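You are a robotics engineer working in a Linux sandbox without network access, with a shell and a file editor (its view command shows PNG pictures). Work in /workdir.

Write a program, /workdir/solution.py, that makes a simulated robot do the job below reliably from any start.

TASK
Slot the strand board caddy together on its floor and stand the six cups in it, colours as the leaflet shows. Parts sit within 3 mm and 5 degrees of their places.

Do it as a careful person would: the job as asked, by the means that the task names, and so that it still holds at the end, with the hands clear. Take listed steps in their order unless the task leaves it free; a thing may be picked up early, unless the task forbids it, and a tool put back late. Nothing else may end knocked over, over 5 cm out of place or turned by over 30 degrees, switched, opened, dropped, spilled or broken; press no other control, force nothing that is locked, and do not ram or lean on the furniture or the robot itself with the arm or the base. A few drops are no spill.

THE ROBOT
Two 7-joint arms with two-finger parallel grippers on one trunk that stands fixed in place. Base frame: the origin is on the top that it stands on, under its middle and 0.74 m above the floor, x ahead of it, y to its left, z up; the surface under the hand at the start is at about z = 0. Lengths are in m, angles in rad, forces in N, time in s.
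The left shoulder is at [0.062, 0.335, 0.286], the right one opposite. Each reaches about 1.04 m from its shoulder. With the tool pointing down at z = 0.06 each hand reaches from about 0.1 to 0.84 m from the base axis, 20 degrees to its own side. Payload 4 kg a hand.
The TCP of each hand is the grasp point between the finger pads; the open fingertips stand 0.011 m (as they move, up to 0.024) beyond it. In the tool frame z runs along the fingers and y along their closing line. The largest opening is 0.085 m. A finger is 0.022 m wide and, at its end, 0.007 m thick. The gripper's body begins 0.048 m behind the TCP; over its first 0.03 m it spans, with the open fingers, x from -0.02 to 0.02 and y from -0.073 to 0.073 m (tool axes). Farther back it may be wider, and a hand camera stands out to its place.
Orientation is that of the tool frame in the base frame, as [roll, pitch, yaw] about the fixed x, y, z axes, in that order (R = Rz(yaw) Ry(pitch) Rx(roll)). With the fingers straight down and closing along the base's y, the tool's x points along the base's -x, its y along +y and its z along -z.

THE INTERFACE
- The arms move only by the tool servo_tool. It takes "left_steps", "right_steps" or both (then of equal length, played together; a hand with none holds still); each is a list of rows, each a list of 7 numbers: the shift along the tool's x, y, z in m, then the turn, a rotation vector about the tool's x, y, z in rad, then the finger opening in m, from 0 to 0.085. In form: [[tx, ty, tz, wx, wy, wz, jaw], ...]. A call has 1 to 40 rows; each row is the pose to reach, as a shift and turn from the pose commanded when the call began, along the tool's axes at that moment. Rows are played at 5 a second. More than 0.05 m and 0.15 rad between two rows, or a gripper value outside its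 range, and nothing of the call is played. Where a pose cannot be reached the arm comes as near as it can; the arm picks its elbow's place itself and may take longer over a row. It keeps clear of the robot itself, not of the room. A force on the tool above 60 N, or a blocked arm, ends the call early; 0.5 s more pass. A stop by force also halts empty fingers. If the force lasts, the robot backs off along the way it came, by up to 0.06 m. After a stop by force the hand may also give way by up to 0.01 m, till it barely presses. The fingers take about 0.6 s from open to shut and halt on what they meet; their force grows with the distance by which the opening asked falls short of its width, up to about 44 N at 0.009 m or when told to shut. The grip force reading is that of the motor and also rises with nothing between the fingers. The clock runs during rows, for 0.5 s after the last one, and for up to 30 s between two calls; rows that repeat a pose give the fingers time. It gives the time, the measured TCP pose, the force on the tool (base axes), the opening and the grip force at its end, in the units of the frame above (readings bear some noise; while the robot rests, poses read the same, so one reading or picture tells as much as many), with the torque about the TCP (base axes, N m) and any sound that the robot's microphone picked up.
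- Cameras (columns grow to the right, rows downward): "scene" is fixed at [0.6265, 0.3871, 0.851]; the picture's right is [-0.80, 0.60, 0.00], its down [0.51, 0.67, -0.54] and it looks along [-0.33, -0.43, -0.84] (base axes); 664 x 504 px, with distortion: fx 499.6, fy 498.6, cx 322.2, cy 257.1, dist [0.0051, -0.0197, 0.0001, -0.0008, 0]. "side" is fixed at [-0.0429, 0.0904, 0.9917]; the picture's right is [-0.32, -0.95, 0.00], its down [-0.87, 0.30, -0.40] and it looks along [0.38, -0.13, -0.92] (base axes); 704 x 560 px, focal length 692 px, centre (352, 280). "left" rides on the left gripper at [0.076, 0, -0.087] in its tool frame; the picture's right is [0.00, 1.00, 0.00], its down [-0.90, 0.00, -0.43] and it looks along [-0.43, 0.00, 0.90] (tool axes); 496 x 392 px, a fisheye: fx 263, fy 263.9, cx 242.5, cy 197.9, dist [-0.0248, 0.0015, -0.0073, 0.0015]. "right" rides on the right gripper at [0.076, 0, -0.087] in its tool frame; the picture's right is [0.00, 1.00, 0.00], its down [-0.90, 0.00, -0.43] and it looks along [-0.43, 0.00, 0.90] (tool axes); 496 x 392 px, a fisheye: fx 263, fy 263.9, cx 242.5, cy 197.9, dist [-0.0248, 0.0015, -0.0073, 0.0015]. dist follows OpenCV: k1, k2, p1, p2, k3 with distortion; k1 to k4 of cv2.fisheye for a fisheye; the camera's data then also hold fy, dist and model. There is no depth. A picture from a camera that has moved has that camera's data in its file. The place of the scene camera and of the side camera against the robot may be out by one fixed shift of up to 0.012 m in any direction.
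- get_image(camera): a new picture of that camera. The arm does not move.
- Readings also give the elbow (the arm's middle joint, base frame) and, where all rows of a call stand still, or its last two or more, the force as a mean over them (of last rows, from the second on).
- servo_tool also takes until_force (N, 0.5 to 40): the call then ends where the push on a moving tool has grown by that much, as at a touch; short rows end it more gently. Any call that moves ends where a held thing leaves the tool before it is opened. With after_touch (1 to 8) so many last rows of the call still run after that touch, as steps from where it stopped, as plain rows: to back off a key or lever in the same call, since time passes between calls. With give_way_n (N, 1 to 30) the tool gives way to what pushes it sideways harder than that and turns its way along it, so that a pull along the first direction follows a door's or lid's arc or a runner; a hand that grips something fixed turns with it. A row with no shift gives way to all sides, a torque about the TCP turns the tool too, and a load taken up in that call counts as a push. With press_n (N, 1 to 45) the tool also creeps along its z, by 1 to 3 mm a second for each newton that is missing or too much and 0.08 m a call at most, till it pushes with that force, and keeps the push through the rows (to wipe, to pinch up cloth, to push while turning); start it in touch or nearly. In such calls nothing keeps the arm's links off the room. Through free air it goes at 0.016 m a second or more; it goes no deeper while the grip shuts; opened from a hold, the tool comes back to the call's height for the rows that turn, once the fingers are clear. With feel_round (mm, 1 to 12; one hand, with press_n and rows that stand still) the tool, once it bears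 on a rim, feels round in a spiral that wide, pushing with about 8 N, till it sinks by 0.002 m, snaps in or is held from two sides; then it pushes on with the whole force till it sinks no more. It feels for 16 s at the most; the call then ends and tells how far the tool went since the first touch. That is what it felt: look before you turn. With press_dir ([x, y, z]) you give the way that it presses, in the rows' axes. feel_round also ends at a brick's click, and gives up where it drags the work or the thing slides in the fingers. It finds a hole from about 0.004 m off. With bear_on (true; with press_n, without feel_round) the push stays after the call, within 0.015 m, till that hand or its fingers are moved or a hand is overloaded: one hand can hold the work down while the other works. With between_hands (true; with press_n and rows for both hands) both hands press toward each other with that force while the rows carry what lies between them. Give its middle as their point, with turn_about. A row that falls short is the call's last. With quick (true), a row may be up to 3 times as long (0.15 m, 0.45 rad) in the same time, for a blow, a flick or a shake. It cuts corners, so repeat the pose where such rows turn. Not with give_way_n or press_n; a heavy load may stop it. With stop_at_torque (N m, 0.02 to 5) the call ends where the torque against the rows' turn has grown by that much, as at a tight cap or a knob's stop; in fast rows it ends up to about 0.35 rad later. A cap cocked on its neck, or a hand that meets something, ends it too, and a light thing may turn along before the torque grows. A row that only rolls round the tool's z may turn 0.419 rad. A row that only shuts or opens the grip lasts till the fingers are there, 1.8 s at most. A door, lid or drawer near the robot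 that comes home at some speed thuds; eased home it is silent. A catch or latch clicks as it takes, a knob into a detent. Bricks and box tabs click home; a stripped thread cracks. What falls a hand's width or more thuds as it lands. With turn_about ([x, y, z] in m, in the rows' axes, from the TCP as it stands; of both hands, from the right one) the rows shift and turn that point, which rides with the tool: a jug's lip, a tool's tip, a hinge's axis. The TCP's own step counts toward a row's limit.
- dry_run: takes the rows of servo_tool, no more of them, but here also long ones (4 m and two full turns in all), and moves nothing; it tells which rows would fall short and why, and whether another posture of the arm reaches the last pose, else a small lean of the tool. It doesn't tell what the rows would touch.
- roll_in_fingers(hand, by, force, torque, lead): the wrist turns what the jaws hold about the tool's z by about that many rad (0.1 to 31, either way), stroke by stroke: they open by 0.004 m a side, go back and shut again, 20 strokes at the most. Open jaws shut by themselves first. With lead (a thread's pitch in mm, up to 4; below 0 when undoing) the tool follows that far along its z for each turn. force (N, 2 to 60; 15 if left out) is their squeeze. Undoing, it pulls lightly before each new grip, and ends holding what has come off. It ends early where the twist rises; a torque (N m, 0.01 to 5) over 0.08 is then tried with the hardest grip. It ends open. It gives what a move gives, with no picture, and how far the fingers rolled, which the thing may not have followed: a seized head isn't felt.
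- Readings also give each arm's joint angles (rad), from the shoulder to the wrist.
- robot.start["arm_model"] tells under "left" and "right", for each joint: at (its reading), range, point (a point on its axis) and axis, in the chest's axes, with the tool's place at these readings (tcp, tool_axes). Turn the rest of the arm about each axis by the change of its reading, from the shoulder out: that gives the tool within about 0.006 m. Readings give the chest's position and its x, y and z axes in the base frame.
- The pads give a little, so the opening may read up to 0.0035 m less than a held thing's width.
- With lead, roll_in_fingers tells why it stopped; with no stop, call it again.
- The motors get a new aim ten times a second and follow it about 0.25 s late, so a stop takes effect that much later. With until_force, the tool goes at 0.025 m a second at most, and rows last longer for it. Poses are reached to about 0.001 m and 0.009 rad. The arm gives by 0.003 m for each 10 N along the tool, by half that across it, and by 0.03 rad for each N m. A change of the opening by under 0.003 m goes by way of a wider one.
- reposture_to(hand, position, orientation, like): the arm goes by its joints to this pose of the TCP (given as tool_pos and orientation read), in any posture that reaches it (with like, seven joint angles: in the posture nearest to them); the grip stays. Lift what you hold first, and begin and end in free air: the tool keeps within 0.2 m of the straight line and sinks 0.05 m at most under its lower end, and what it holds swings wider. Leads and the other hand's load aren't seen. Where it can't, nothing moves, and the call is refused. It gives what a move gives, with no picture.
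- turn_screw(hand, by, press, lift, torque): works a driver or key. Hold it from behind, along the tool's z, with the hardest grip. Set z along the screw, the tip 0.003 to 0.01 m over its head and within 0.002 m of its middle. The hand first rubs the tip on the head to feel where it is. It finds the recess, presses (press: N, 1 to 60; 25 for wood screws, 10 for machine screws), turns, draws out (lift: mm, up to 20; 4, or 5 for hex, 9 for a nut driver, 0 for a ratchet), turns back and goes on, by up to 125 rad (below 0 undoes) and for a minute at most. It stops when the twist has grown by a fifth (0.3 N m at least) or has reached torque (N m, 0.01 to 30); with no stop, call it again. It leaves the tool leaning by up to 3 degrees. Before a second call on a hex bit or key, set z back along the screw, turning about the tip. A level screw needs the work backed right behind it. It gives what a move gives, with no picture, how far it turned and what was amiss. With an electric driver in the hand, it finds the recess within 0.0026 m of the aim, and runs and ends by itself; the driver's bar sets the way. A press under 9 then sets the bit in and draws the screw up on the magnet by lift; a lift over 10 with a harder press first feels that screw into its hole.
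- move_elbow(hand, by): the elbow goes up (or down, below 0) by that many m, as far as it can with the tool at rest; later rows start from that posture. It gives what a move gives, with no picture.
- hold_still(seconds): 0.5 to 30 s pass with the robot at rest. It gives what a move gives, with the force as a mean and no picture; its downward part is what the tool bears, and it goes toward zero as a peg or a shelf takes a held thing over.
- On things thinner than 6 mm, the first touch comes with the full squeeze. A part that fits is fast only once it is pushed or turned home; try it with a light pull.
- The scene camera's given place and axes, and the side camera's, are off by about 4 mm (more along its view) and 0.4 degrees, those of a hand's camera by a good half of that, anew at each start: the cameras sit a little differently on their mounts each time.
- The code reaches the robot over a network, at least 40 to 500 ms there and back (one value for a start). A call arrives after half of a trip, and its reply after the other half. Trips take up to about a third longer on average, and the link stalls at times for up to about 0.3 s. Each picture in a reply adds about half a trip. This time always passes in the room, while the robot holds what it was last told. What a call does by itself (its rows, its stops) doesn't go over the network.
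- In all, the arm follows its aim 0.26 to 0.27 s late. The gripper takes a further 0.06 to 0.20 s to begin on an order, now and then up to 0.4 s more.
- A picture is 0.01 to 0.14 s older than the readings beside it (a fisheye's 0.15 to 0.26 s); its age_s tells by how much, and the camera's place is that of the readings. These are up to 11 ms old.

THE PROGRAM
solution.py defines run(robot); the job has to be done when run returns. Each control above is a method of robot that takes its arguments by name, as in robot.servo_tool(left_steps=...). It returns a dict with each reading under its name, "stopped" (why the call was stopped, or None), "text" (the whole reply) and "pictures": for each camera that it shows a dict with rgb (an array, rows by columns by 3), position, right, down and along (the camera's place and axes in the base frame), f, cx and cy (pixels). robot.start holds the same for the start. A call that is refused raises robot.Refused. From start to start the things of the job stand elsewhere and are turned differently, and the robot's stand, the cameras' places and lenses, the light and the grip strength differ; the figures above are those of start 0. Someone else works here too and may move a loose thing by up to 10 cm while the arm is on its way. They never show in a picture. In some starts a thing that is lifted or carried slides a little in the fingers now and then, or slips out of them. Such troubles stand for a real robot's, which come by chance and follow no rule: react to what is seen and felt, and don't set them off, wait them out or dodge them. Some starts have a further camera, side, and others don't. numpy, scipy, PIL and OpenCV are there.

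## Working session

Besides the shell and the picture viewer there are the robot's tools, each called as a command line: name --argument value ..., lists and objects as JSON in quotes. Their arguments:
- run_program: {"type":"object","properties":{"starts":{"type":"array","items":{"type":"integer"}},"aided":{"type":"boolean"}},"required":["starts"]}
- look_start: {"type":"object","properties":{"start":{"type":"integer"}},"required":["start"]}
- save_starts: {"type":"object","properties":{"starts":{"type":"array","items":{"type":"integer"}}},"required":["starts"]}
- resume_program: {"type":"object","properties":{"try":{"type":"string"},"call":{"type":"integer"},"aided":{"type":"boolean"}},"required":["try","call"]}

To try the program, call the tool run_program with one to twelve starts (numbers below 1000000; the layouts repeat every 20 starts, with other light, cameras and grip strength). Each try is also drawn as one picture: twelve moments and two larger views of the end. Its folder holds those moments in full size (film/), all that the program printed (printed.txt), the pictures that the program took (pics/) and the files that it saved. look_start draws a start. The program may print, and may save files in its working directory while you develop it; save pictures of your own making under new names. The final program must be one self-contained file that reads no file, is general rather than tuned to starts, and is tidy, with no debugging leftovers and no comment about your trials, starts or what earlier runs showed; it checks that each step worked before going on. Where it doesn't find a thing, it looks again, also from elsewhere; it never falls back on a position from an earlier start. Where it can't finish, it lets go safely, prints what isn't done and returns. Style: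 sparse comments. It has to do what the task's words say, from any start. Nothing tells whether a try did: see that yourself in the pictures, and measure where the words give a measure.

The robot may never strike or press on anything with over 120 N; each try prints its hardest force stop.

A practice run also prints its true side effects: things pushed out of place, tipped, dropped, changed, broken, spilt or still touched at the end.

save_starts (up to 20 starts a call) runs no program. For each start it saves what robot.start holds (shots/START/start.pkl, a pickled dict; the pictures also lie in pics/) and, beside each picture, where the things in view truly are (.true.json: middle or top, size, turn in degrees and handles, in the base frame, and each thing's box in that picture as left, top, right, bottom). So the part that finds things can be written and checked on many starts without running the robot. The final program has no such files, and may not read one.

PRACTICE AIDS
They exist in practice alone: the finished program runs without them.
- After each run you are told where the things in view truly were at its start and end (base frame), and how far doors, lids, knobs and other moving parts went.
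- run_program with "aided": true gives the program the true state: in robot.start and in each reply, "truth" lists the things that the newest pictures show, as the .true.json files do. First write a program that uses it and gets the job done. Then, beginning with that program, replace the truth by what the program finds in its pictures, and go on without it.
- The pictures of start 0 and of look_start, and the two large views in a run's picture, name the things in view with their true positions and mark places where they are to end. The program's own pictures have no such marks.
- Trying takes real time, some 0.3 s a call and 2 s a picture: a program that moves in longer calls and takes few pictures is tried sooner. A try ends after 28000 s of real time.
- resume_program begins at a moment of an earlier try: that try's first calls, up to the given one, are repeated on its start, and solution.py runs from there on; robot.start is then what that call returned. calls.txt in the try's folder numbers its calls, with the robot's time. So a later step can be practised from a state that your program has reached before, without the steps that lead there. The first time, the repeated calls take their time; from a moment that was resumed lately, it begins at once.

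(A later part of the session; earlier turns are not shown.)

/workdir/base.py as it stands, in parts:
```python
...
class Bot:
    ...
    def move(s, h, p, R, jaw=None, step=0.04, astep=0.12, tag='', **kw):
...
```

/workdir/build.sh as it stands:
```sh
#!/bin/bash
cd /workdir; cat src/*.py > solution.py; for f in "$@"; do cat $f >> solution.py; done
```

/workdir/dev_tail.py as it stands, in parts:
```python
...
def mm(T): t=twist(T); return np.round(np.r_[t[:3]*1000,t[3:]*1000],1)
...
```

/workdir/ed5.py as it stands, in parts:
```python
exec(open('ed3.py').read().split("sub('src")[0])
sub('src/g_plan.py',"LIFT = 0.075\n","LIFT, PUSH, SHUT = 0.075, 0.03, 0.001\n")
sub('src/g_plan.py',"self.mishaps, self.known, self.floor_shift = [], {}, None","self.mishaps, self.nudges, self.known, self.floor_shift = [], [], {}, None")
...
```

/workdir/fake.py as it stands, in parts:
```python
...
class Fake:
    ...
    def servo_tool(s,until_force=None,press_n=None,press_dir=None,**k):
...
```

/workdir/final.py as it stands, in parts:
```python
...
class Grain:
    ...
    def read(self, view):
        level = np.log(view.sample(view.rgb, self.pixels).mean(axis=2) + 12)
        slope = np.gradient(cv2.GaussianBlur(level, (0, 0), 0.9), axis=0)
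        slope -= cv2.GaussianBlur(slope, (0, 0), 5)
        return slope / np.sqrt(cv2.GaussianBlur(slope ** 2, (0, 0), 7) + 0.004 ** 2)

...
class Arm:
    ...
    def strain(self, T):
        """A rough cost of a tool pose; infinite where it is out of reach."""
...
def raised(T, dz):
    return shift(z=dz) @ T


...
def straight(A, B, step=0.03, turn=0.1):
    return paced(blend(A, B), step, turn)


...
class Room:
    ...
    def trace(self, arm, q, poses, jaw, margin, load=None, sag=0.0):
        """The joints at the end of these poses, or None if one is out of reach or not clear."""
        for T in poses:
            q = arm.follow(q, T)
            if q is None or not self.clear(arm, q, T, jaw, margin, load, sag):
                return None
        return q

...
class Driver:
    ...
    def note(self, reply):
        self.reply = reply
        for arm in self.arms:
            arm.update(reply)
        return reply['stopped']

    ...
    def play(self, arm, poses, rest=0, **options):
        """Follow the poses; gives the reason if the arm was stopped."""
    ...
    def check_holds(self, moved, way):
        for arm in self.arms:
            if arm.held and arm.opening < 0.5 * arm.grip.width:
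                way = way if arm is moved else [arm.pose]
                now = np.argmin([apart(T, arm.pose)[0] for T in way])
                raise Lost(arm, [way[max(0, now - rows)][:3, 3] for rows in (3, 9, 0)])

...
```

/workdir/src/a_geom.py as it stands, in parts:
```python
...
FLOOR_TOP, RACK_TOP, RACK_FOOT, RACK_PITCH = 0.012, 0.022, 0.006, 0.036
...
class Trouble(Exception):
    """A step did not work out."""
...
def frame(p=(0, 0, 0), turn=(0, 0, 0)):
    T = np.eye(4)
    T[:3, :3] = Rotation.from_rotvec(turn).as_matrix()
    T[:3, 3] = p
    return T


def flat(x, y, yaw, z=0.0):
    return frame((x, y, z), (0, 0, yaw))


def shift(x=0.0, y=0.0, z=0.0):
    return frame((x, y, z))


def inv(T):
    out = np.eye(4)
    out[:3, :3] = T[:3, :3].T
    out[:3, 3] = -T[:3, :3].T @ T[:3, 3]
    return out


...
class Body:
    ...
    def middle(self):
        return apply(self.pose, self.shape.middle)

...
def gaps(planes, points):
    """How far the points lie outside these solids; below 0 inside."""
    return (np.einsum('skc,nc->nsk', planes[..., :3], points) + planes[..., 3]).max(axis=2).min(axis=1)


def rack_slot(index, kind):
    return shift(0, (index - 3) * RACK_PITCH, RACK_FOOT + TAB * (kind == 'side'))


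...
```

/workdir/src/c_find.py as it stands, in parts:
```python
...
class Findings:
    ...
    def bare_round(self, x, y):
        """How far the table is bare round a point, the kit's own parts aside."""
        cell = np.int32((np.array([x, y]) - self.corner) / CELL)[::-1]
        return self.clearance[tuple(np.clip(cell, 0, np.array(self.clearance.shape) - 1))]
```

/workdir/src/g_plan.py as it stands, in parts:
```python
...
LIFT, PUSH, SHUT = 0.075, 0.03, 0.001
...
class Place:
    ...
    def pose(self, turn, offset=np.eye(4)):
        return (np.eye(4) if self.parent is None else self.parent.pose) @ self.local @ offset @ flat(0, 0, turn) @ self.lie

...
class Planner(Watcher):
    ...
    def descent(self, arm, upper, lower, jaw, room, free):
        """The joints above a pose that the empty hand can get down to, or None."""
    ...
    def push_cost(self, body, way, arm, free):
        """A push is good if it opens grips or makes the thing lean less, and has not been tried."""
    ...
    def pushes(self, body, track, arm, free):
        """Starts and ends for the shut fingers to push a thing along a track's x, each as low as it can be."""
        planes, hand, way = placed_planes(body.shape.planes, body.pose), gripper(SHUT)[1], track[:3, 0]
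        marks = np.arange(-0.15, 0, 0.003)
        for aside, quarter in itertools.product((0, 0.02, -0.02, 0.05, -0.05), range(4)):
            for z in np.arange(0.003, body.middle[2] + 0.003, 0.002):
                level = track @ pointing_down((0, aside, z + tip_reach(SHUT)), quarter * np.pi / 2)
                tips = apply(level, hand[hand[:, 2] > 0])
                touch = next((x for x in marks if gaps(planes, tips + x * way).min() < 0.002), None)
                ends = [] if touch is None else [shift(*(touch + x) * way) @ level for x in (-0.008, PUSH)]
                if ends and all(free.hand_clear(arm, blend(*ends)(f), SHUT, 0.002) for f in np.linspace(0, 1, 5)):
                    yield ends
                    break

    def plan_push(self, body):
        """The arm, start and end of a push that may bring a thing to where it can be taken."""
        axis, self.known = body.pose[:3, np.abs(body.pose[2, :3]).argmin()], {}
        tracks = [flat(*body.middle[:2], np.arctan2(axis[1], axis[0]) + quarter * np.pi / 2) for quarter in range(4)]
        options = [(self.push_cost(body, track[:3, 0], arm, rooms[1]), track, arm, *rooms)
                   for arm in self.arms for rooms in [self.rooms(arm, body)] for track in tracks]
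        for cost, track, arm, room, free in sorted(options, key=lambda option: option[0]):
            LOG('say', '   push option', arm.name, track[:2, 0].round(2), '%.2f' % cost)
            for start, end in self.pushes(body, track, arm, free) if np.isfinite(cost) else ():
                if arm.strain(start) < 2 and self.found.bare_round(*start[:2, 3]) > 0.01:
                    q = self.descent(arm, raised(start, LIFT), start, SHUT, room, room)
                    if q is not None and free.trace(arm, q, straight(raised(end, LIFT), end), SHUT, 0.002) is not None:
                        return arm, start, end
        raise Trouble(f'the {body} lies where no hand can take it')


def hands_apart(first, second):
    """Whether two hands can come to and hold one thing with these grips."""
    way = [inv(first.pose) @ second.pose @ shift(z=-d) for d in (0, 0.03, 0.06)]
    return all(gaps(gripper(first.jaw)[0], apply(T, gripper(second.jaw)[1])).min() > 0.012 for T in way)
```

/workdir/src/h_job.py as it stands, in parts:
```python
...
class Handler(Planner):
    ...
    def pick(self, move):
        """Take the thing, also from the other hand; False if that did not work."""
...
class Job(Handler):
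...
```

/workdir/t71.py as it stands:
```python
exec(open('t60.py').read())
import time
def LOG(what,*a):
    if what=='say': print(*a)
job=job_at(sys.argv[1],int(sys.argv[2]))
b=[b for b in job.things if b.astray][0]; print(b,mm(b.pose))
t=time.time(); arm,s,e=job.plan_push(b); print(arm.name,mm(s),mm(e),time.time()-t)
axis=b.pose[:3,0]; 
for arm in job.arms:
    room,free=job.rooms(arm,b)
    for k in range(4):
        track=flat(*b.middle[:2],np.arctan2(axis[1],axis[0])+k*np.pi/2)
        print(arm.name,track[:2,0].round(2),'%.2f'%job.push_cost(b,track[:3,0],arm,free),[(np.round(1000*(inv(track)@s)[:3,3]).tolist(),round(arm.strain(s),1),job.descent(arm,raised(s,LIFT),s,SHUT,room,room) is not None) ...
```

```bash
cd /workdir && cat > ed6.py <<'EOF'
s=open('src/g_plan.py').read()
a=s.index("    def plan_push(self, body):"); b=s.index("\n\ndef hands_apart")
s=s[:a]+'''    def plan_push(self, body):
        """The arm, start and end of a push that may bring a thing to where it can be taken."""
        axis, options, self.known = body.pose[:3, np.abs(body.pose[2, :3]).argmin()], [], {}
        rooms = {arm: self.rooms(arm, body) for arm in self.arms}
        for quarter, arm in itertools.product(range(4), self.arms):
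            track = flat(*body.middle[:2], np.arctan2(axis[1], axis[0]) + quarter * np.pi / 2)
            cost = self.push_cost(body, track[:3, 0], arm, rooms[arm][1])
            for start, end in self.pushes(body, track, arm, rooms[arm][1]):
                aside = abs((inv(track) @ start)[1, 3])
                if self.found.bare_round(*start[:2, 3]) > 0.01:
                    options.append((cost + 0.2 * arm.strain(start) + 10 * aside, arm, start, end))
        for cost, arm, start, end in sorted((o for o in options if np.isfinite(o[0])), key=lambda option: option[0]):
            room, free = rooms[arm]
            q = self.descent(arm, raised(start, LIFT), start, SHUT, room, room)
            if q is not None and free.trace(arm, q, straight(raised(end, LIFT), end), SHUT, 0.002) is not None:
                LOG('say', '   push', arm.name, mm(start), '%.2f' % cost)
                return arm, start, end
        raise Trouble(f'the {body} lies where no hand can take it')
'''+s[b:]
s=s.replace('''                touch = next((x for x in marks if gaps(planes, tips + x * way).min() < 0.002), None)
''','''                touch = next((x for x in marks if gaps(planes, tips + x * way).min() < 0.002), None)
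''')
open('src/g_plan.py','w').write(s)
EOF
python ed6.py; head -8 t71.py > t73.py; OMP_NUM_THREADS=1 python t73.py runs/038_start276 52
cat > x11.py <<'EOF'

_run11=run
def run(robot):
    """dev only: drop boards above the rack, tilted towards a neighbour; boards only"""
    seed=int(abs(robot.start['left_force'][0])*10+robot.start['pictures']['scene']['rgb'].sum())%100000
    rng=np.random.default_rng(seed); left=[5]
    put=Job.put; pick=Job.pick; was={}
    def picked(self,move):
        was['rack']=move.body.parent is self.rack; was['pose']=move.body.pose
        was['slot']=round(move.body.local[1,3]/RACK_PITCH)+3
        return pick(self,move)
    def dropping(self,move):
        arm,body=move.arm,move.body
        taken={round(b.local[1,3]/RACK_PITCH)+3 for b in self.things if b.parent is self.rack}
        sides=[s for s in (-1,1) if was['slot']+s in taken]
        if was['rack'] and left[0] and sides and rng.random()<(0.9 if body.kind=='cross' else 0.3):
            left[0]-=1; s=rng.choice(sides); tilt=rng.uniform(0.05,0.3); h=rng.uniform(0.035,0.06); off=rng.uniform(-0.004,0.004)
            R=self.rack.pose; slot=R@rack_slot(was['slot'],body.kind)
            goal=slot@shift(0,off,h)@frame(turn=(-s*tilt,0,0))@inv(slot)@was['pose']@inv(body.local)
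            self.play(arm,straight(arm.aim,goal,0.01,0.05),rest=2)
            rows=[[0.0]*6+[0.022]]*5+[[0.0]*7]*5
            self.note(self.robot.servo_tool(**{arm.name+'_steps':rows}))
            LOG('say','NOTE dropped',str(body),'slot %d side %d tilt %.2f h %.0f off %.0f'%(was['slot'],s,tilt,h*1000,off*1000))
            self.note(self.robot.servo_tool(**{arm.name+'_steps':[[0.0]*7]*3}))
            self.check_holds(arm,[arm.aim])
        put(self,move)
    Job.put=dropping; Job.pick=picked
    lay=Job.lay_out
    def lay_out(self): lay(self); self.stages=self.stages[:3]
    Job.lay_out=lay_out; Job.make_room=lambda self:None
    _run11(robot)
EOF
./build.sh dev_tail.py x11.py
```

```text
cross board [ 306.8  195.2   20.6  777.1  605.3 1228.9]
   push right [ 286.9  200.1   51.5  380.3 3118.5    0. ] -0.49
right [ 286.9  200.1   51.5  380.3 3118.5    0. ] [ 323.8  191.    51.5  380.3 3118.5    0. ] 16.658519744873047
```

run_program --starts '[296,281,282,283,284,285]'

```text
start 296: the program ran to its end; ended at 972 s after 310 calls; force stops 0; side effects: none; picture: runs/042_start296/film.png
truly, at the start (base frame, m): caddy floor middle [0.3, -0.071, 0.006], turned -167.0 degrees; caddy side middle [0.171, 0.23, 0.034], turned -104.0 degrees; caddy side middle [0.276, 0.204, 0.034], turned -104.0 degrees; cross board middle [0.206, 0.221, 0.028], turned -104.0 degrees; cross board middle [0.241, 0.213, 0.028], turned -104.0 degrees; cross board middle [0.311, 0.195, 0.028], turned -104.0 degrees; cross board middle [0.346, 0.187, 0.028], turned -104.0 degrees; handle board middle [0.381, 0.178, 0.066], turned -104.0 degrees; red parts cup middle [0.487, -0.376, 0.031], turned 136.0 degrees; red parts cup middle [0.005, -0.212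, 0.031], turned 175.0 degrees; yellow parts cup middle [0.399, -0.244, 0.031], turned 12.0 degrees; yellow parts cup middle [0.41, -0.5, 0.031], turned -37.0 degrees; blue parts cup middle [0.276, -0.264, 0.031], turned 49.0 degrees; blue parts cup middle [0.079, -0.106, 0.031], turned 132.0 degrees; caddy leaflet middle [0.562, -0.034, 0.133], turned -88.0 degrees; slotted board holder middle [0.276, 0.204, 0.011], turned -104.0 degrees
truly, at the end (base frame, m): caddy floor middle [0.3, -0.07, 0.006], turned -167.0 degrees; caddy side middle [0.286, -0.008, 0.029], turned -167.0 degrees; caddy side middle [0.315, -0.131, 0.029], turned -167.0 degrees; cross board middle [0.147, 0.234, 0.028], turned -104.0 degrees; cross board middle [0.181, 0.225, 0.028], turned -104.0 degrees; cross board middle [0.198, 0.186, 0.027], turned -104.0 degrees; cross board middle [0.287, 0.198, 0.028], turned -104.0 degrees; handle board middle [0.322, 0.189, 0.066], turned -104.0 degrees; red parts cup middle [0.487, -0.376, 0.031], turned 136.0 degrees; red parts cup middle [0.005, -0.212, 0.031], turned 175.0 degrees; yellow parts cup middle [0.399, -0.244, 0.031], turned 12.0 degrees; yellow parts cup middle [0.41, -0.5, 0.031], turned -37.0 degrees; blue parts cup middle [0.276, -0.264, 0.031], turned 49.0 degrees; blue parts cup middle [0.079, -0.106, 0.031], turned 132.0 degrees; slotted board holder middle [0.216, 0.216, 0.011], turned -104.0 degrees; caddy leaflet middle [0.562, -0.034, 0.133], turned -88.0 degrees
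Stopped: the cross board slipped out of the right hand.
Not in place: cross board, cross board, cross board, cross board, handle board.

start 281: the program ran to its end; ended at 758 s after 304 calls; force stops 0; side effects: none; picture: runs/042_start281/film.png
truly, at the start (base frame, m): caddy floor middle [0.375, -0.048, 0.006], turned 79.0 degrees; caddy side middle [0.249, 0.245, 0.034], turned -94.0 degrees; caddy side middle [0.357, 0.238, 0.034], turned -94.0 degrees; cross board middle [0.285, 0.243, 0.028], turned -94.0 degrees; cross board middle [0.321, 0.24, 0.028], turned -94.0 degrees; cross board middle [0.393, 0.235, 0.028], turned -94.0 degrees; cross board middle [0.429, 0.233, 0.028], turned -94.0 degrees; handle board middle [0.464, 0.23, 0.066], turned -94.0 degrees; red parts cup middle [0.437, -0.409, 0.031], turned 43.0 degrees; red parts cup middle [0.127, -0.116, 0.031], turned 116.0 degrees; yellow parts cup middle [0.301, -0.226, 0.031], turned -161.0 degrees; yellow parts cup middle [0.251, -0.356, 0.031], turned 126.0 degrees; blue parts cup middle [0.44, -0.292, 0.031], turned 30.0 degrees; blue parts cup middle [0.136, -0.248, 0.031], turned -160.0 degrees; caddy leaflet middle [0.61, -0.074, 0.133], turned -91.0 degrees; slotted board holder middle [0.357, 0.238, 0.011], turned -94.0 degrees
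truly, at the end (base frame, m): caddy floor middle [0.38, -0.047, 0.006], turned 80.0 degrees; caddy side middle [0.319, -0.035, 0.029], turned 80.0 degrees; caddy side middle [0.443, -0.058, 0.029], turned -100.0 degrees; cross board middle [0.364, -0.139, 0.034], turned 170.0 degrees; cross board middle [0.387, -0.015, 0.034], turned 170.0 degrees; cross board middle [0.375, -0.077, 0.034], turned 170.0 degrees; cross board middle [0.398, 0.046, 0.034], turned 170.0 degrees; handle board middle [0.381, -0.046, 0.072], turned -100.0 degrees; red parts cup middle [0.437, -0.409, 0.031], turned 43.0 degrees; red parts cup middle [0.127, -0.116, 0.031], turned 116.0 degrees; yellow parts cup middle [0.301, -0.226, 0.031], turned -161.0 degrees; yellow parts cup middle [0.251, -0.356, 0.031], turned 126.0 degrees; blue parts cup middle [0.44, -0.292, 0.031], turned 30.0 degrees; blue parts cup middle [0.136, -0.248, 0.031], turned -160.0 degrees; caddy leaflet middle [0.61, -0.074, 0.133], turned -91.0 degrees; slotted board holder middle [0.359, 0.238, 0.011], turned -94.0 degrees
The caddy is together and the six cups stand in it.

start 282: the program ran to its end; ended at 993 s after 296 calls; force stops 0; side effects: none; picture: runs/042_start282/film.png
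truly, at the start (base frame, m): caddy floor middle [0.315, -0.15, 0.006], turned -90.0 degrees; caddy side middle [0.159, 0.162, 0.034], turned -87.0 degrees; caddy side middle [0.267, 0.168, 0.034], turned -87.0 degrees; cross board middle [0.195, 0.164, 0.028], turned -87.0 degrees; cross board middle [0.231, 0.166, 0.028], turned -87.0 degrees; cross board middle [0.303, 0.17, 0.028], turned -87.0 degrees; cross board middle [0.339, 0.173, 0.028], turned -87.0 degrees; handle board middle [0.375, 0.175, 0.066], turned -87.0 degrees; red parts cup middle [0.171, -0.203, 0.031], turned -60.0 degrees; red parts cup middle [0.254, -0.382, 0.031], turned -91.0 degrees; yellow parts cup middle [0.404, -0.523, 0.031], turned 57.0 degrees; yellow parts cup middle [0.267, -0.463, 0.031], turned -77.0 degrees; blue parts cup middle [0.444, -0.218, 0.031], turned 93.0 degrees; blue parts cup middle [0.457, -0.371, 0.031], turned -22.0 degrees; spacer sleeve middle [0.335, -0.565, 0.011], turned -90.0 degrees; spacer sleeve middle [0.28, -0.565, 0.011], turned -90.0 degrees
truly, at the end (base frame, m): caddy floor middle [0.314, -0.152, 0.006], turned -89.0 degrees; caddy side middle [0.251, -0.153, 0.029], turned -89.0 degrees; caddy side middle [0.377, -0.151, 0.029], turned -89.0 degrees; cross board middle [0.211, 0.165, 0.028], turned -86.0 degrees; cross board middle [0.247, 0.167, 0.028], turned -86.0 degrees; cross board middle [0.329, 0.163, 0.027], turned -86.0 degrees; cross board middle [0.355, 0.175, 0.028], turned -86.0 degrees; handle board middle [0.391, 0.177, 0.066], turned -86.0 degrees; red parts cup middle [0.171, -0.203, 0.031], turned -60.0 degrees; red parts cup middle [0.254, -0.382, 0.031], turned -91.0 degrees; yellow parts cup middle [0.404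, -0.523, 0.031], turned 57.0 degrees; yellow parts cup middle [0.267, -0.463, 0.031], turned -77.0 degrees; blue parts cup middle [0.444, -0.218, 0.031], turned 93.0 degrees; blue parts cup middle [0.457, -0.371, 0.031], turned -22.0 degrees; slotted board holder middle [0.283, 0.17, 0.011], turned -86.0 degrees; caddy leaflet middle [0.598, -0.088, 0.133], turned -92.0 degrees
Stopped: the cross board slipped out of the left hand.
Not in place: cross board, cross board, cross board, cross board, handle board.

start 283: the program ran to its end; ended at 994 s after 318 calls; force stops 0; side effects: none; picture: runs/042_start283/film.png
truly, at the start (base frame, m): caddy floor middle [0.415, -0.224, 0.006], turned -17.0 degrees; caddy side middle [0.148, 0.127, 0.034], turned -106.0 degrees; caddy side middle [0.252, 0.098, 0.034], turned -106.0 degrees; cross board middle [0.183, 0.117, 0.028], turned -106.0 degrees; cross board middle [0.217, 0.107, 0.028], turned -106.0 degrees; cross board middle [0.287, 0.088, 0.028], turned -106.0 degrees; cross board middle [0.321, 0.078, 0.028], turned -106.0 degrees; handle board middle [0.356, 0.068, 0.066], turned -106.0 degrees; red parts cup middle [0.209, -0.11, 0.031], turned 138.0 degrees; red parts cup middle [0.231, -0.394, 0.031], turned 144.0 degrees; yellow parts cup middle [0.352, -0.423, 0.031], turned 17.0 degrees; yellow parts cup middle [0.284, -0.517, 0.031], turned -168.0 degrees; blue parts cup middle [0.466, -0.387, 0.031], turned 89.0 degrees; blue parts cup middle [0.376, -0.538, 0.031], turned 132.0 degrees; caddy leaflet middle [0.672, -0.236, 0.133], turned -88.0 degrees; spacer sleeve middle [0.385, -0.615, 0.011], turned -90.0 degrees
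truly, at the end (base frame, m): caddy floor middle [0.418, -0.223, 0.006], turned -16.0 degrees; caddy side middle [0.4, -0.284, 0.029], turned 163.0 degrees; caddy side middle [0.436, -0.163, 0.029], turned 163.0 degrees; cross board middle [0.183, 0.117, 0.028], turned -106.0 degrees; cross board middle [0.191, 0.112, 0.044], turned -105.0 degrees; cross board middle [0.328, -0.196, 0.034], turned 74.0 degrees; cross board middle [0.321, 0.078, 0.028], turned -106.0 degrees; handle board middle [0.356, 0.068, 0.066], turned -106.0 degrees; red parts cup middle [0.209, -0.11, 0.031], turned 138.0 degrees; red parts cup middle [0.231, -0.394, 0.031], turned 144.0 degrees; yellow parts cup middle [0.352, -0.423, 0.031], turned 17.0 degrees; yellow parts cup middle [0.284, -0.517, 0.031], turned -168.0 degrees; blue parts cup middle [0.466, -0.387, 0.031], turned 89.0 degrees; blue parts cup middle [0.376, -0.538, 0.031], turned 132.0 degrees; slotted board holder middle [0.252, 0.098, 0.011], turned -106.0 degrees
Stopped: the cross board lies where no hand can take it.
Not in place: cross board, cross board, cross board, handle board.

start 284: the program ran to its end; ended at 755 s after 314 calls; force stops 0; side effects: none; picture: runs/042_start284/film.png
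truly, at the start (base frame, m): caddy floor middle [0.339, -0.183, 0.006], turned -103.0 degrees; caddy side middle [0.244, 0.091, 0.034], turned -73.0 degrees; caddy side middle [0.347, 0.123, 0.034], turned -73.0 degrees; cross board middle [0.278, 0.102, 0.028], turned -73.0 degrees; cross board middle [0.312, 0.113, 0.028], turned -73.0 degrees; cross board middle [0.381, 0.134, 0.028], turned -73.0 degrees; cross board middle [0.415, 0.145, 0.028], turned -73.0 degrees; handle board middle [0.45, 0.156, 0.066], turned -73.0 degrees; red parts cup middle [0.288, -0.53, 0.031], turned -53.0 degrees; red parts cup middle [0.581, -0.464, 0.031], turned 8.0 degrees; yellow parts cup middle [0.093, -0.188, 0.031], turned -104.0 degrees; yellow parts cup middle [0.161, -0.392, 0.031], turned -154.0 degrees; blue parts cup middle [0.48, -0.375, 0.031], turned -86.0 degrees; blue parts cup middle [0.323, -0.429, 0.031], turned 117.0 degrees; slotted board holder middle [0.347, 0.123, 0.011], turned -73.0 degrees; spacer sleeve middle [0.385, -0.615, 0.011], turned -90.0 degrees
truly, at the end (base frame, m): caddy floor middle [0.339, -0.183, 0.006], turned -104.0 degrees; caddy side middle [0.401, -0.198, 0.029], turned -104.0 degrees; caddy side middle [0.278, -0.168, 0.029], turned -104.0 degrees; cross board middle [0.317, -0.274, 0.034], turned 166.0 degrees; cross board middle [0.332, -0.213, 0.034], turned 166.0 degrees; cross board middle [0.348, -0.152, 0.034], turned 166.0 degrees; cross board middle [0.363, -0.091, 0.034], turned -14.0 degrees; handle board middle [0.34, -0.182, 0.072], turned -104.0 degrees; red parts cup middle [0.288, -0.53, 0.031], turned -53.0 degrees; red parts cup middle [0.581, -0.464, 0.031], turned 8.0 degrees; yellow parts cup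 middle [0.093, -0.188, 0.031], turned -104.0 degrees; yellow parts cup middle [0.161, -0.392, 0.031], turned -154.0 degrees; blue parts cup middle [0.48, -0.375, 0.031], turned -86.0 degrees; blue parts cup middle [0.323, -0.429, 0.031], turned 117.0 degrees; caddy leaflet middle [0.67, -0.192, 0.133], turned -91.0 degrees; slotted board holder middle [0.346, 0.123, 0.011], turned -73.0 degrees
The caddy is together and the six cups stand in it.

start 285: the program ran to its end; ended at 823 s after 303 calls; force stops 0; side effects: none; picture: runs/042_start285/film.png
truly, at the start (base frame, m): caddy floor middle [0.338, 0.013, 0.006], turned -95.0 degrees; caddy side middle [0.206, 0.332, 0.034], turned -103.0 degrees; caddy side middle [0.311, 0.307, 0.034], turned -103.0 degrees; cross board middle [0.241, 0.324, 0.028], turned -103.0 degrees; cross board middle [0.276, 0.315, 0.028], turned -103.0 degrees; cross board middle [0.346, 0.298, 0.028], turned -103.0 degrees; cross board middle [0.381, 0.29, 0.028], turned -103.0 degrees; handle board middle [0.416, 0.282, 0.066], turned -103.0 degrees; red parts cup middle [0.157, -0.057, 0.031], turned 54.0 degrees; red parts cup middle [0.428, -0.327, 0.031], turned -82.0 degrees; yellow parts cup middle [0.538, -0.316, 0.031], turned 94.0 degrees; yellow parts cup middle [0.334, -0.267, 0.031], turned -165.0 degrees; blue parts cup middle [0.437, -0.213, 0.031], turned -107.0 degrees; blue parts cup middle [0.225, -0.218, 0.031], turned -111.0 degrees; caddy leaflet middle [0.625, -0.003, 0.133], turned -82.0 degrees; spacer sleeve middle [0.385, -0.415, 0.011], turned -90.0 degrees
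truly, at the end (base frame, m): caddy floor middle [0.338, 0.012, 0.006], turned -95.0 degrees; caddy side middle [0.275, 0.018, 0.029], turned -95.0 degrees; caddy side middle [0.4, 0.006, 0.029], turned -95.0 degrees; cross board middle [0.328, -0.082, 0.034], turned 175.0 degrees; cross board middle [0.334, -0.019, 0.034], turned 175.0 degrees; cross board middle [0.341, 0.043, 0.034], turned 175.0 degrees; cross board middle [0.347, 0.106, 0.034], turned 175.0 degrees; handle board middle [0.338, 0.012, 0.072], turned -96.0 degrees; red parts cup middle [0.157, -0.057, 0.031], turned 54.0 degrees; red parts cup middle [0.428, -0.327, 0.031], turned -82.0 degrees; yellow parts cup middle [0.538, -0.316, 0.031], turned 94.0 degrees; yellow parts cup middle [0.334, -0.267, 0.031], turned -165.0 degrees; blue parts cup middle [0.437, -0.213, 0.031], turned -107.0 degrees; blue parts cup middle [0.225, -0.218, 0.031], turned -111.0 degrees; caddy leaflet middle [0.625, -0.003, 0.133], turned -82.0 degrees; slotted board holder middle [0.289, 0.307, 0.011], turned -105.0 degrees
The caddy is together and the six cups stand in it.
```

```bash
cd /workdir && for s in 296 282 283 285; do echo "== $s"; grep "NOTE\|TROUBLE\|==\|STOP\|push\|refind" runs/042_start$s/log.txt | grep -v "reposture\|recover\|side board" | sed 's/cross board/X/; s/spot.*//; s/  */ /g' | cut -c1-135 | head -48; done
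```

```text
== 296
248 refind rack [ 1.8 -23.3 0. 0. 0. 3.2] 1.7370979532163744
266 == right X [ -0. -0. 44.3 0. 3141.6 0. ] to [ 269.7 -77.2 12. 0. 0. -1339.8] w 0.009
288 NOTE dropped X slot 4 side 1 tilt 0.14 h 54 off 3
316 NOTE found X 1.49 [257. 206. 26.] [-0.97 0.26 0. ] 
316 push right [ 297.1 195.9 51.5 407.8 3115. 0. ] -0.04
363 NOTE nudge [-0.97 0.26 0. ] [-27. 8. -1.] [-0.2 0.6 0.7]
390 NOTE found X 1.54 [235. 213. 27.] [-0.97 0.24 0.05] 
390 push right [ 258.8 310.9 49.5 2473.4 1937. 0. ] -0.01
434 NOTE nudge [-0.24 -0.97 0. ] [-10. -37. -1.] [-0.2 0.1 0.1]
460 NOTE found X 1.49 [228. 183. 27.] [-0.97 0.24 0.02] 
460 push right [ 203.1 85.3 49.5 2476.6 1932.9 0. ] 1.12
504 NOTE nudge [0.24 0.97 0. ] [ 9. 36. -1.] [-0.5 0.4 0. ]
533 refind rack [-0.2 0.1 0. 0. 0. -0.9] 1.610684818481848
533 NOTE found X 1.53 [234. 211. 27.] [-0.97 0.24 0.02] 
533 push right [ 274.3 201.1 49.5 381.6 3118.3 0. ] 2.95
579 NOTE nudge [-0.97 0.24 0. ] [-23. 5. 2.] [0.6 1. 0. ]
605 refind rack [ 0.9 -18.2 0. 0. 0. -1.4] 1.6771948280044773
605 NOTE found X 1.53 [217. 215. 26.] [-0.97 0.24 0.04] 
605 push right [ 241. 312.6 49.5 2475.6 1934.1 0. ] 3.98
649 NOTE nudge [-0.24 -0.97 0. ] [-10. -38. 1.] [ 0.3 0.3 -0.8]
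676 NOTE found X 1.39 [209. 184. 27.] [-0.97 0.25 0.02] 
676 push right [ 184.4 86. 49.5 2479.3 1929.5 0. ] 5.12
720 NOTE nudge [0.25 0.97 0. ] [ 9. 36. 1.] [-1.3 -0.6 0.3]
748 refind rack [0.1 0.1 0. 0. 0. 0.5] 1.5918462172860575
748 NOTE found X 1.55 [217. 211. 27.] [-0.97 0.25 0. ] 
748 push right [ 256.6 201.3 49.5 389.8 3117.3 0. ] 6.02
794 NOTE nudge [-0.97 0.25 0. ] [-13. 4. -1.] [-0.1 -0.6 0.3]
819 NOTE found X 1.51 [209. 213. 27.] [-0.97 0.24 0.04] 
819 push right [ 233.9 311.3 49.5 2475.8 1933.9 0. ] 7.98
862 NOTE nudge [-0.24 -0.97 0. ] [ -8. -37. 1.] [ 0.1 -0.5 -0.5]
890 NOTE found X 1.64 [203. 184. 26.] [-0.97 0.24 0.01] 
890 push right [ 242.8 174.5 49.5 385.4 3117.9 0. ] 8.98
935 NOTE nudge [-0.97 0.24 0. ] [-10. 3. -1.] [ 0.2 -0.2 -1. ]
958 refind rack [-0.3 -4.3 0. 0. 0. -6.9] 1.5607213438735177
958 NOTE found X 1.61 [198. 186. 26.] [-0.97 0.25 0.01] 
958 TROUBLE the X slipped out of the right hand None
== 282
193 == left X [ 0. 0. 44.3 3141.6 0. 0. ] to [ 314. -183.8 12. -0. -0. -3130.4] w 0.009
217 NOTE dropped X slot 4 side 1 tilt 0.14 h 59 off -2
246 NOTE found X 1.55 [299. 171. 27.] [-1. -0.05 0.01] 
246 push right [ 294.5 271.5 49.5 2168.7 2273. 0. ] -0.08
304 NOTE nudge [ 0.05 -1. 0. ] [ 2. -38. -0.] [-0.1 0.4 -0.4]
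334 NOTE found X 1.50 [301. 141. 26.] [-1. -0.04 0. ] 
334 push right [ 257. 138.8 49.5 2173.5 2268.4 0. ] 0.05
379 NOTE nudge [1. 0.04 0. ] [30. 2. -0.] [0.1 0.4 1.3]
409 NOTE found X 1.41 [317. 142. 26.] [-1. -0.06 0.01] 
409 push left [ 324. 38.1 49.5 3140. 98.7 0. ] 1.10
464 NOTE nudge [-0.06 1. 0. ] [-3. 37. 1.] [ 0.9 -0.7 -0.4]
491 NOTE found X 1.49 [316. 163. 26.] [-1. -0.06 -0.02] 
491 push right [ 275.2 160.1 49.5 93.8 -3140.2 -0. ] 2.97
549 NOTE nudge [1. 0.06 0. ] [11. 1. -1.] [-0.3 -1. -0.5]
576 NOTE found X 1.53 [321. 163. 26.] [-1. -0.06 -0.02] 
576 push left [ 327.4 59.1 49.5 3140. 100.3 0. ] 3.96
632 NOTE nudge [-0.06 1. 0. ] [-2. 39. -0.] [-0.6 -0.3 0.3]
661 NOTE found X 1.54 [318. 185. 26.] [-1. -0.07 -0.01] 
661 push right [ 311.4 288.9 49.5 3139.8 107.4 0. ] 5.04
720 NOTE nudge [ 0.07 -1. 0. ] [ 3. -39. 1.] [-1.1 -0.8 0. ]
750 NOTE found X 1.43 [320. 162. 26.] [-1. -0.07 -0.02] 
750 push right [ 279.2 159.8 49.5 103.2 -3139.9 -0. ] 5.99
797 NOTE nudge [1. 0.07 0. ] [15. 1. 0.] [ 1. 0.6 -0.1]
822 refind rack [-0.3 9. 0. 0. 0. 1.4] 1.632995605388802
822 NOTE found X 1.49 [330. 163. 26.] [-1. -0.07 -0.01] 
822 push right [ 323.3 261. 51.5 102.8 -3139.9 -0. ] 8.01
870 NOTE nudge [ 0.07 -1. 0. ] [ 3. -38. -1.] [-0.3 -0.2 -0.3]
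896 NOTE found X 1.46 [331. 135. 26.] [-1. -0.06 -0. ] 
896 push left [ 337.4 34.1 49.5 2291.4 -2149.2 -0. ] 8.96
951 NOTE nudge [-0.06 1. 0. ] [-2. 37. -0.] [1.3 0.4 0.9]
981 NOTE found X 1.42 [329. 163. 27.] [-1. -0.06 -0.02] 
981 TROUBLE the X slipped out of the left hand None
== 283
176 refind rack [ 0.1 -0.3 0. 0. 0. -0.1] 1.5929987830195431
273 NOTE pivoted 0.0 [-0.1 0.1 -0.7 -0.8 6.7 -2. ]
377 == right X [ -0. -0. 44.3 0. 3141.6 0. ] to [ 326. -198.8 12. -0. -0. -1853. ] w 0.009
404 NOTE dropped X slot 4 side 1 tilt 0.24 h 59 off -4
436 NOTE found X 1.59 [304. 83. 44.] [-0. 0. 1.] 
436 push left [ 275.3 -16.6 55.5 3111.9 -430.6 -0. ] -2.00
491 NOTE nudge [0.27 0.96 0. ] [11. 36. -0.] [-0.1 0.4 -0.3]
521 NOTE found X 1.48 [311. 111. 44.] [ 0. -0. 1.] 
521 == left X [ 77.4 0. 52. 3081.2 -0. -612.9] to [ 300. 0. 278. 0. 0. 3141.6] w 0.009
521 == right X [ -4.2 -0. 46.6 0. 2791.6 0. ] to [ 326. -198.8 12. -0. -0. -1853. ] w 0.009
594 NOTE pivoted 0.0 [ 0.6 0.1 0.5 -0.4 -1.6 -0.6]
649 == right X [ -0. -0. 44.3 0. 3141.6 0. ] to [ 387.7 -213.8 12. -0. -0. -1856.9] w 0.009
673 NOTE dropped X slot 2 side -1 tilt 0.10 h 47 off 3
702 refind rack [-0. -0.2 0. 0. 0. 0.5] 1.6458807308388685
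702 NOTE found X 1.48 [199. 113. 41.] [-0.66 0.18 0.73] 
702 push left [ 190.9 10.4 49.5 1898.6 -2503. -0. ] 0.09
759 NOTE nudge [0.27 0.96 0. ] [10. 35. -0.] [-0.7 0.1 0.4]
790 refind rack [-0. -0.1 0. 0. 0. -0.3] 1.5987215180888232
790 NOTE found X 1.64 [212. 139. 37.] [-0.78 0.2 0.59] 
790 push right [ 248.3 128.3 49.5 426.1 3112.6 0. ] -0.49
853 NOTE nudge [-0.96 0.27 0. ] [-35. 10. 1.] [1.5 0. 0.7]
881 refind rack [-0.2 0. 0. 0. 0. -0.5] 1.6364856292392524
881 NOTE found X 1.53 [197. 139. 44.] [ 0.01 -0. 1. ] 
881 push right [ 225.3 239.5 71.5 3112.5 -426.8 -0. ] -2.35
923 NOTE nudge [-0.27 -0.96 0. ] [-11. -36. 1.] [0.4 0.6 0.1]
958 NOTE found X 1.55 [191. 112. 44.] [ 0.01 -0. 1. ] 
958 TROUBLE the X lies where no hand can take it None
== 285
311 NOTE pivoted 0.0 [-2. -0.2 -1. 4. 19. -0. ]
357 == right X [ 2.1 -0. 45.8 -0. -2971.6 -0. ] to [ 330.7 -81. 12. 0. 0. 3059.8] w 0.009
366 refind rack [ 4.1 -21.7 0. 0. 0. -27.7] 1.6921001759647079
366 == right X [ 2.1 -0. 45.8 -0. -2971.6 -0. ] to [ 330.7 -81. 12. 0. 0. 3059.8] w 0.009
393 NOTE dropped X slot 1 side 1 tilt 0.23 h 37 off -3
425 == right X [ 2.1 -0. 45.8 -0. -2971.6 -0. ] to [ 334.1 -20.4 12. 0. 0. 3054.6] w 0.009
468 == right X [ 2.1 -0. 45.8 -0. -2971.6 -0. ] to [ 339.3 42.5 12. 0. 0. 3054.4] w 0.009
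488 STOP stopped in row 1 (right hand): the held thing left the tool; the commanded pose is now the measured one op 0.0 [324.4 296.1 12
513 NOTE found X 1.41 [302. 302. 26.] [-1. 0.09 0. ] 
513 == right X [ 47. 18.8 22. 0. 2221.4 -2221.4] to [ 387.8 -13.5 224.4 271.2 -1012.1 -2443.5] w 0.044
513 == left X [ -2.1 -0. 45.8 0. 2971.6 0. ] to [ 339.6 42.5 12. 0. 0. 3054.7] w 0.009
574 NOTE pivoted 0.0 [ 0.1 0. -0.2 -6.4 -6.5 -8.2]
622 == left handle board [ -2.1 0. 109.8 3130.3 0. 266.7] to [ 289.6 307.1 6. -0. -0. -1832.9] w 0.009
661 == left X [ -0. -0. 44.3 0. 3141.6 0. ] to [ 347.1 106.6 12. 0. 0. 3050. ] w 0.009
722 == left handle board [ -2.1 0. 109.8 3130.3 0. 266.7] to [ 338.1 11.6 12. -0. -0. -1662.2] w 0.009
```

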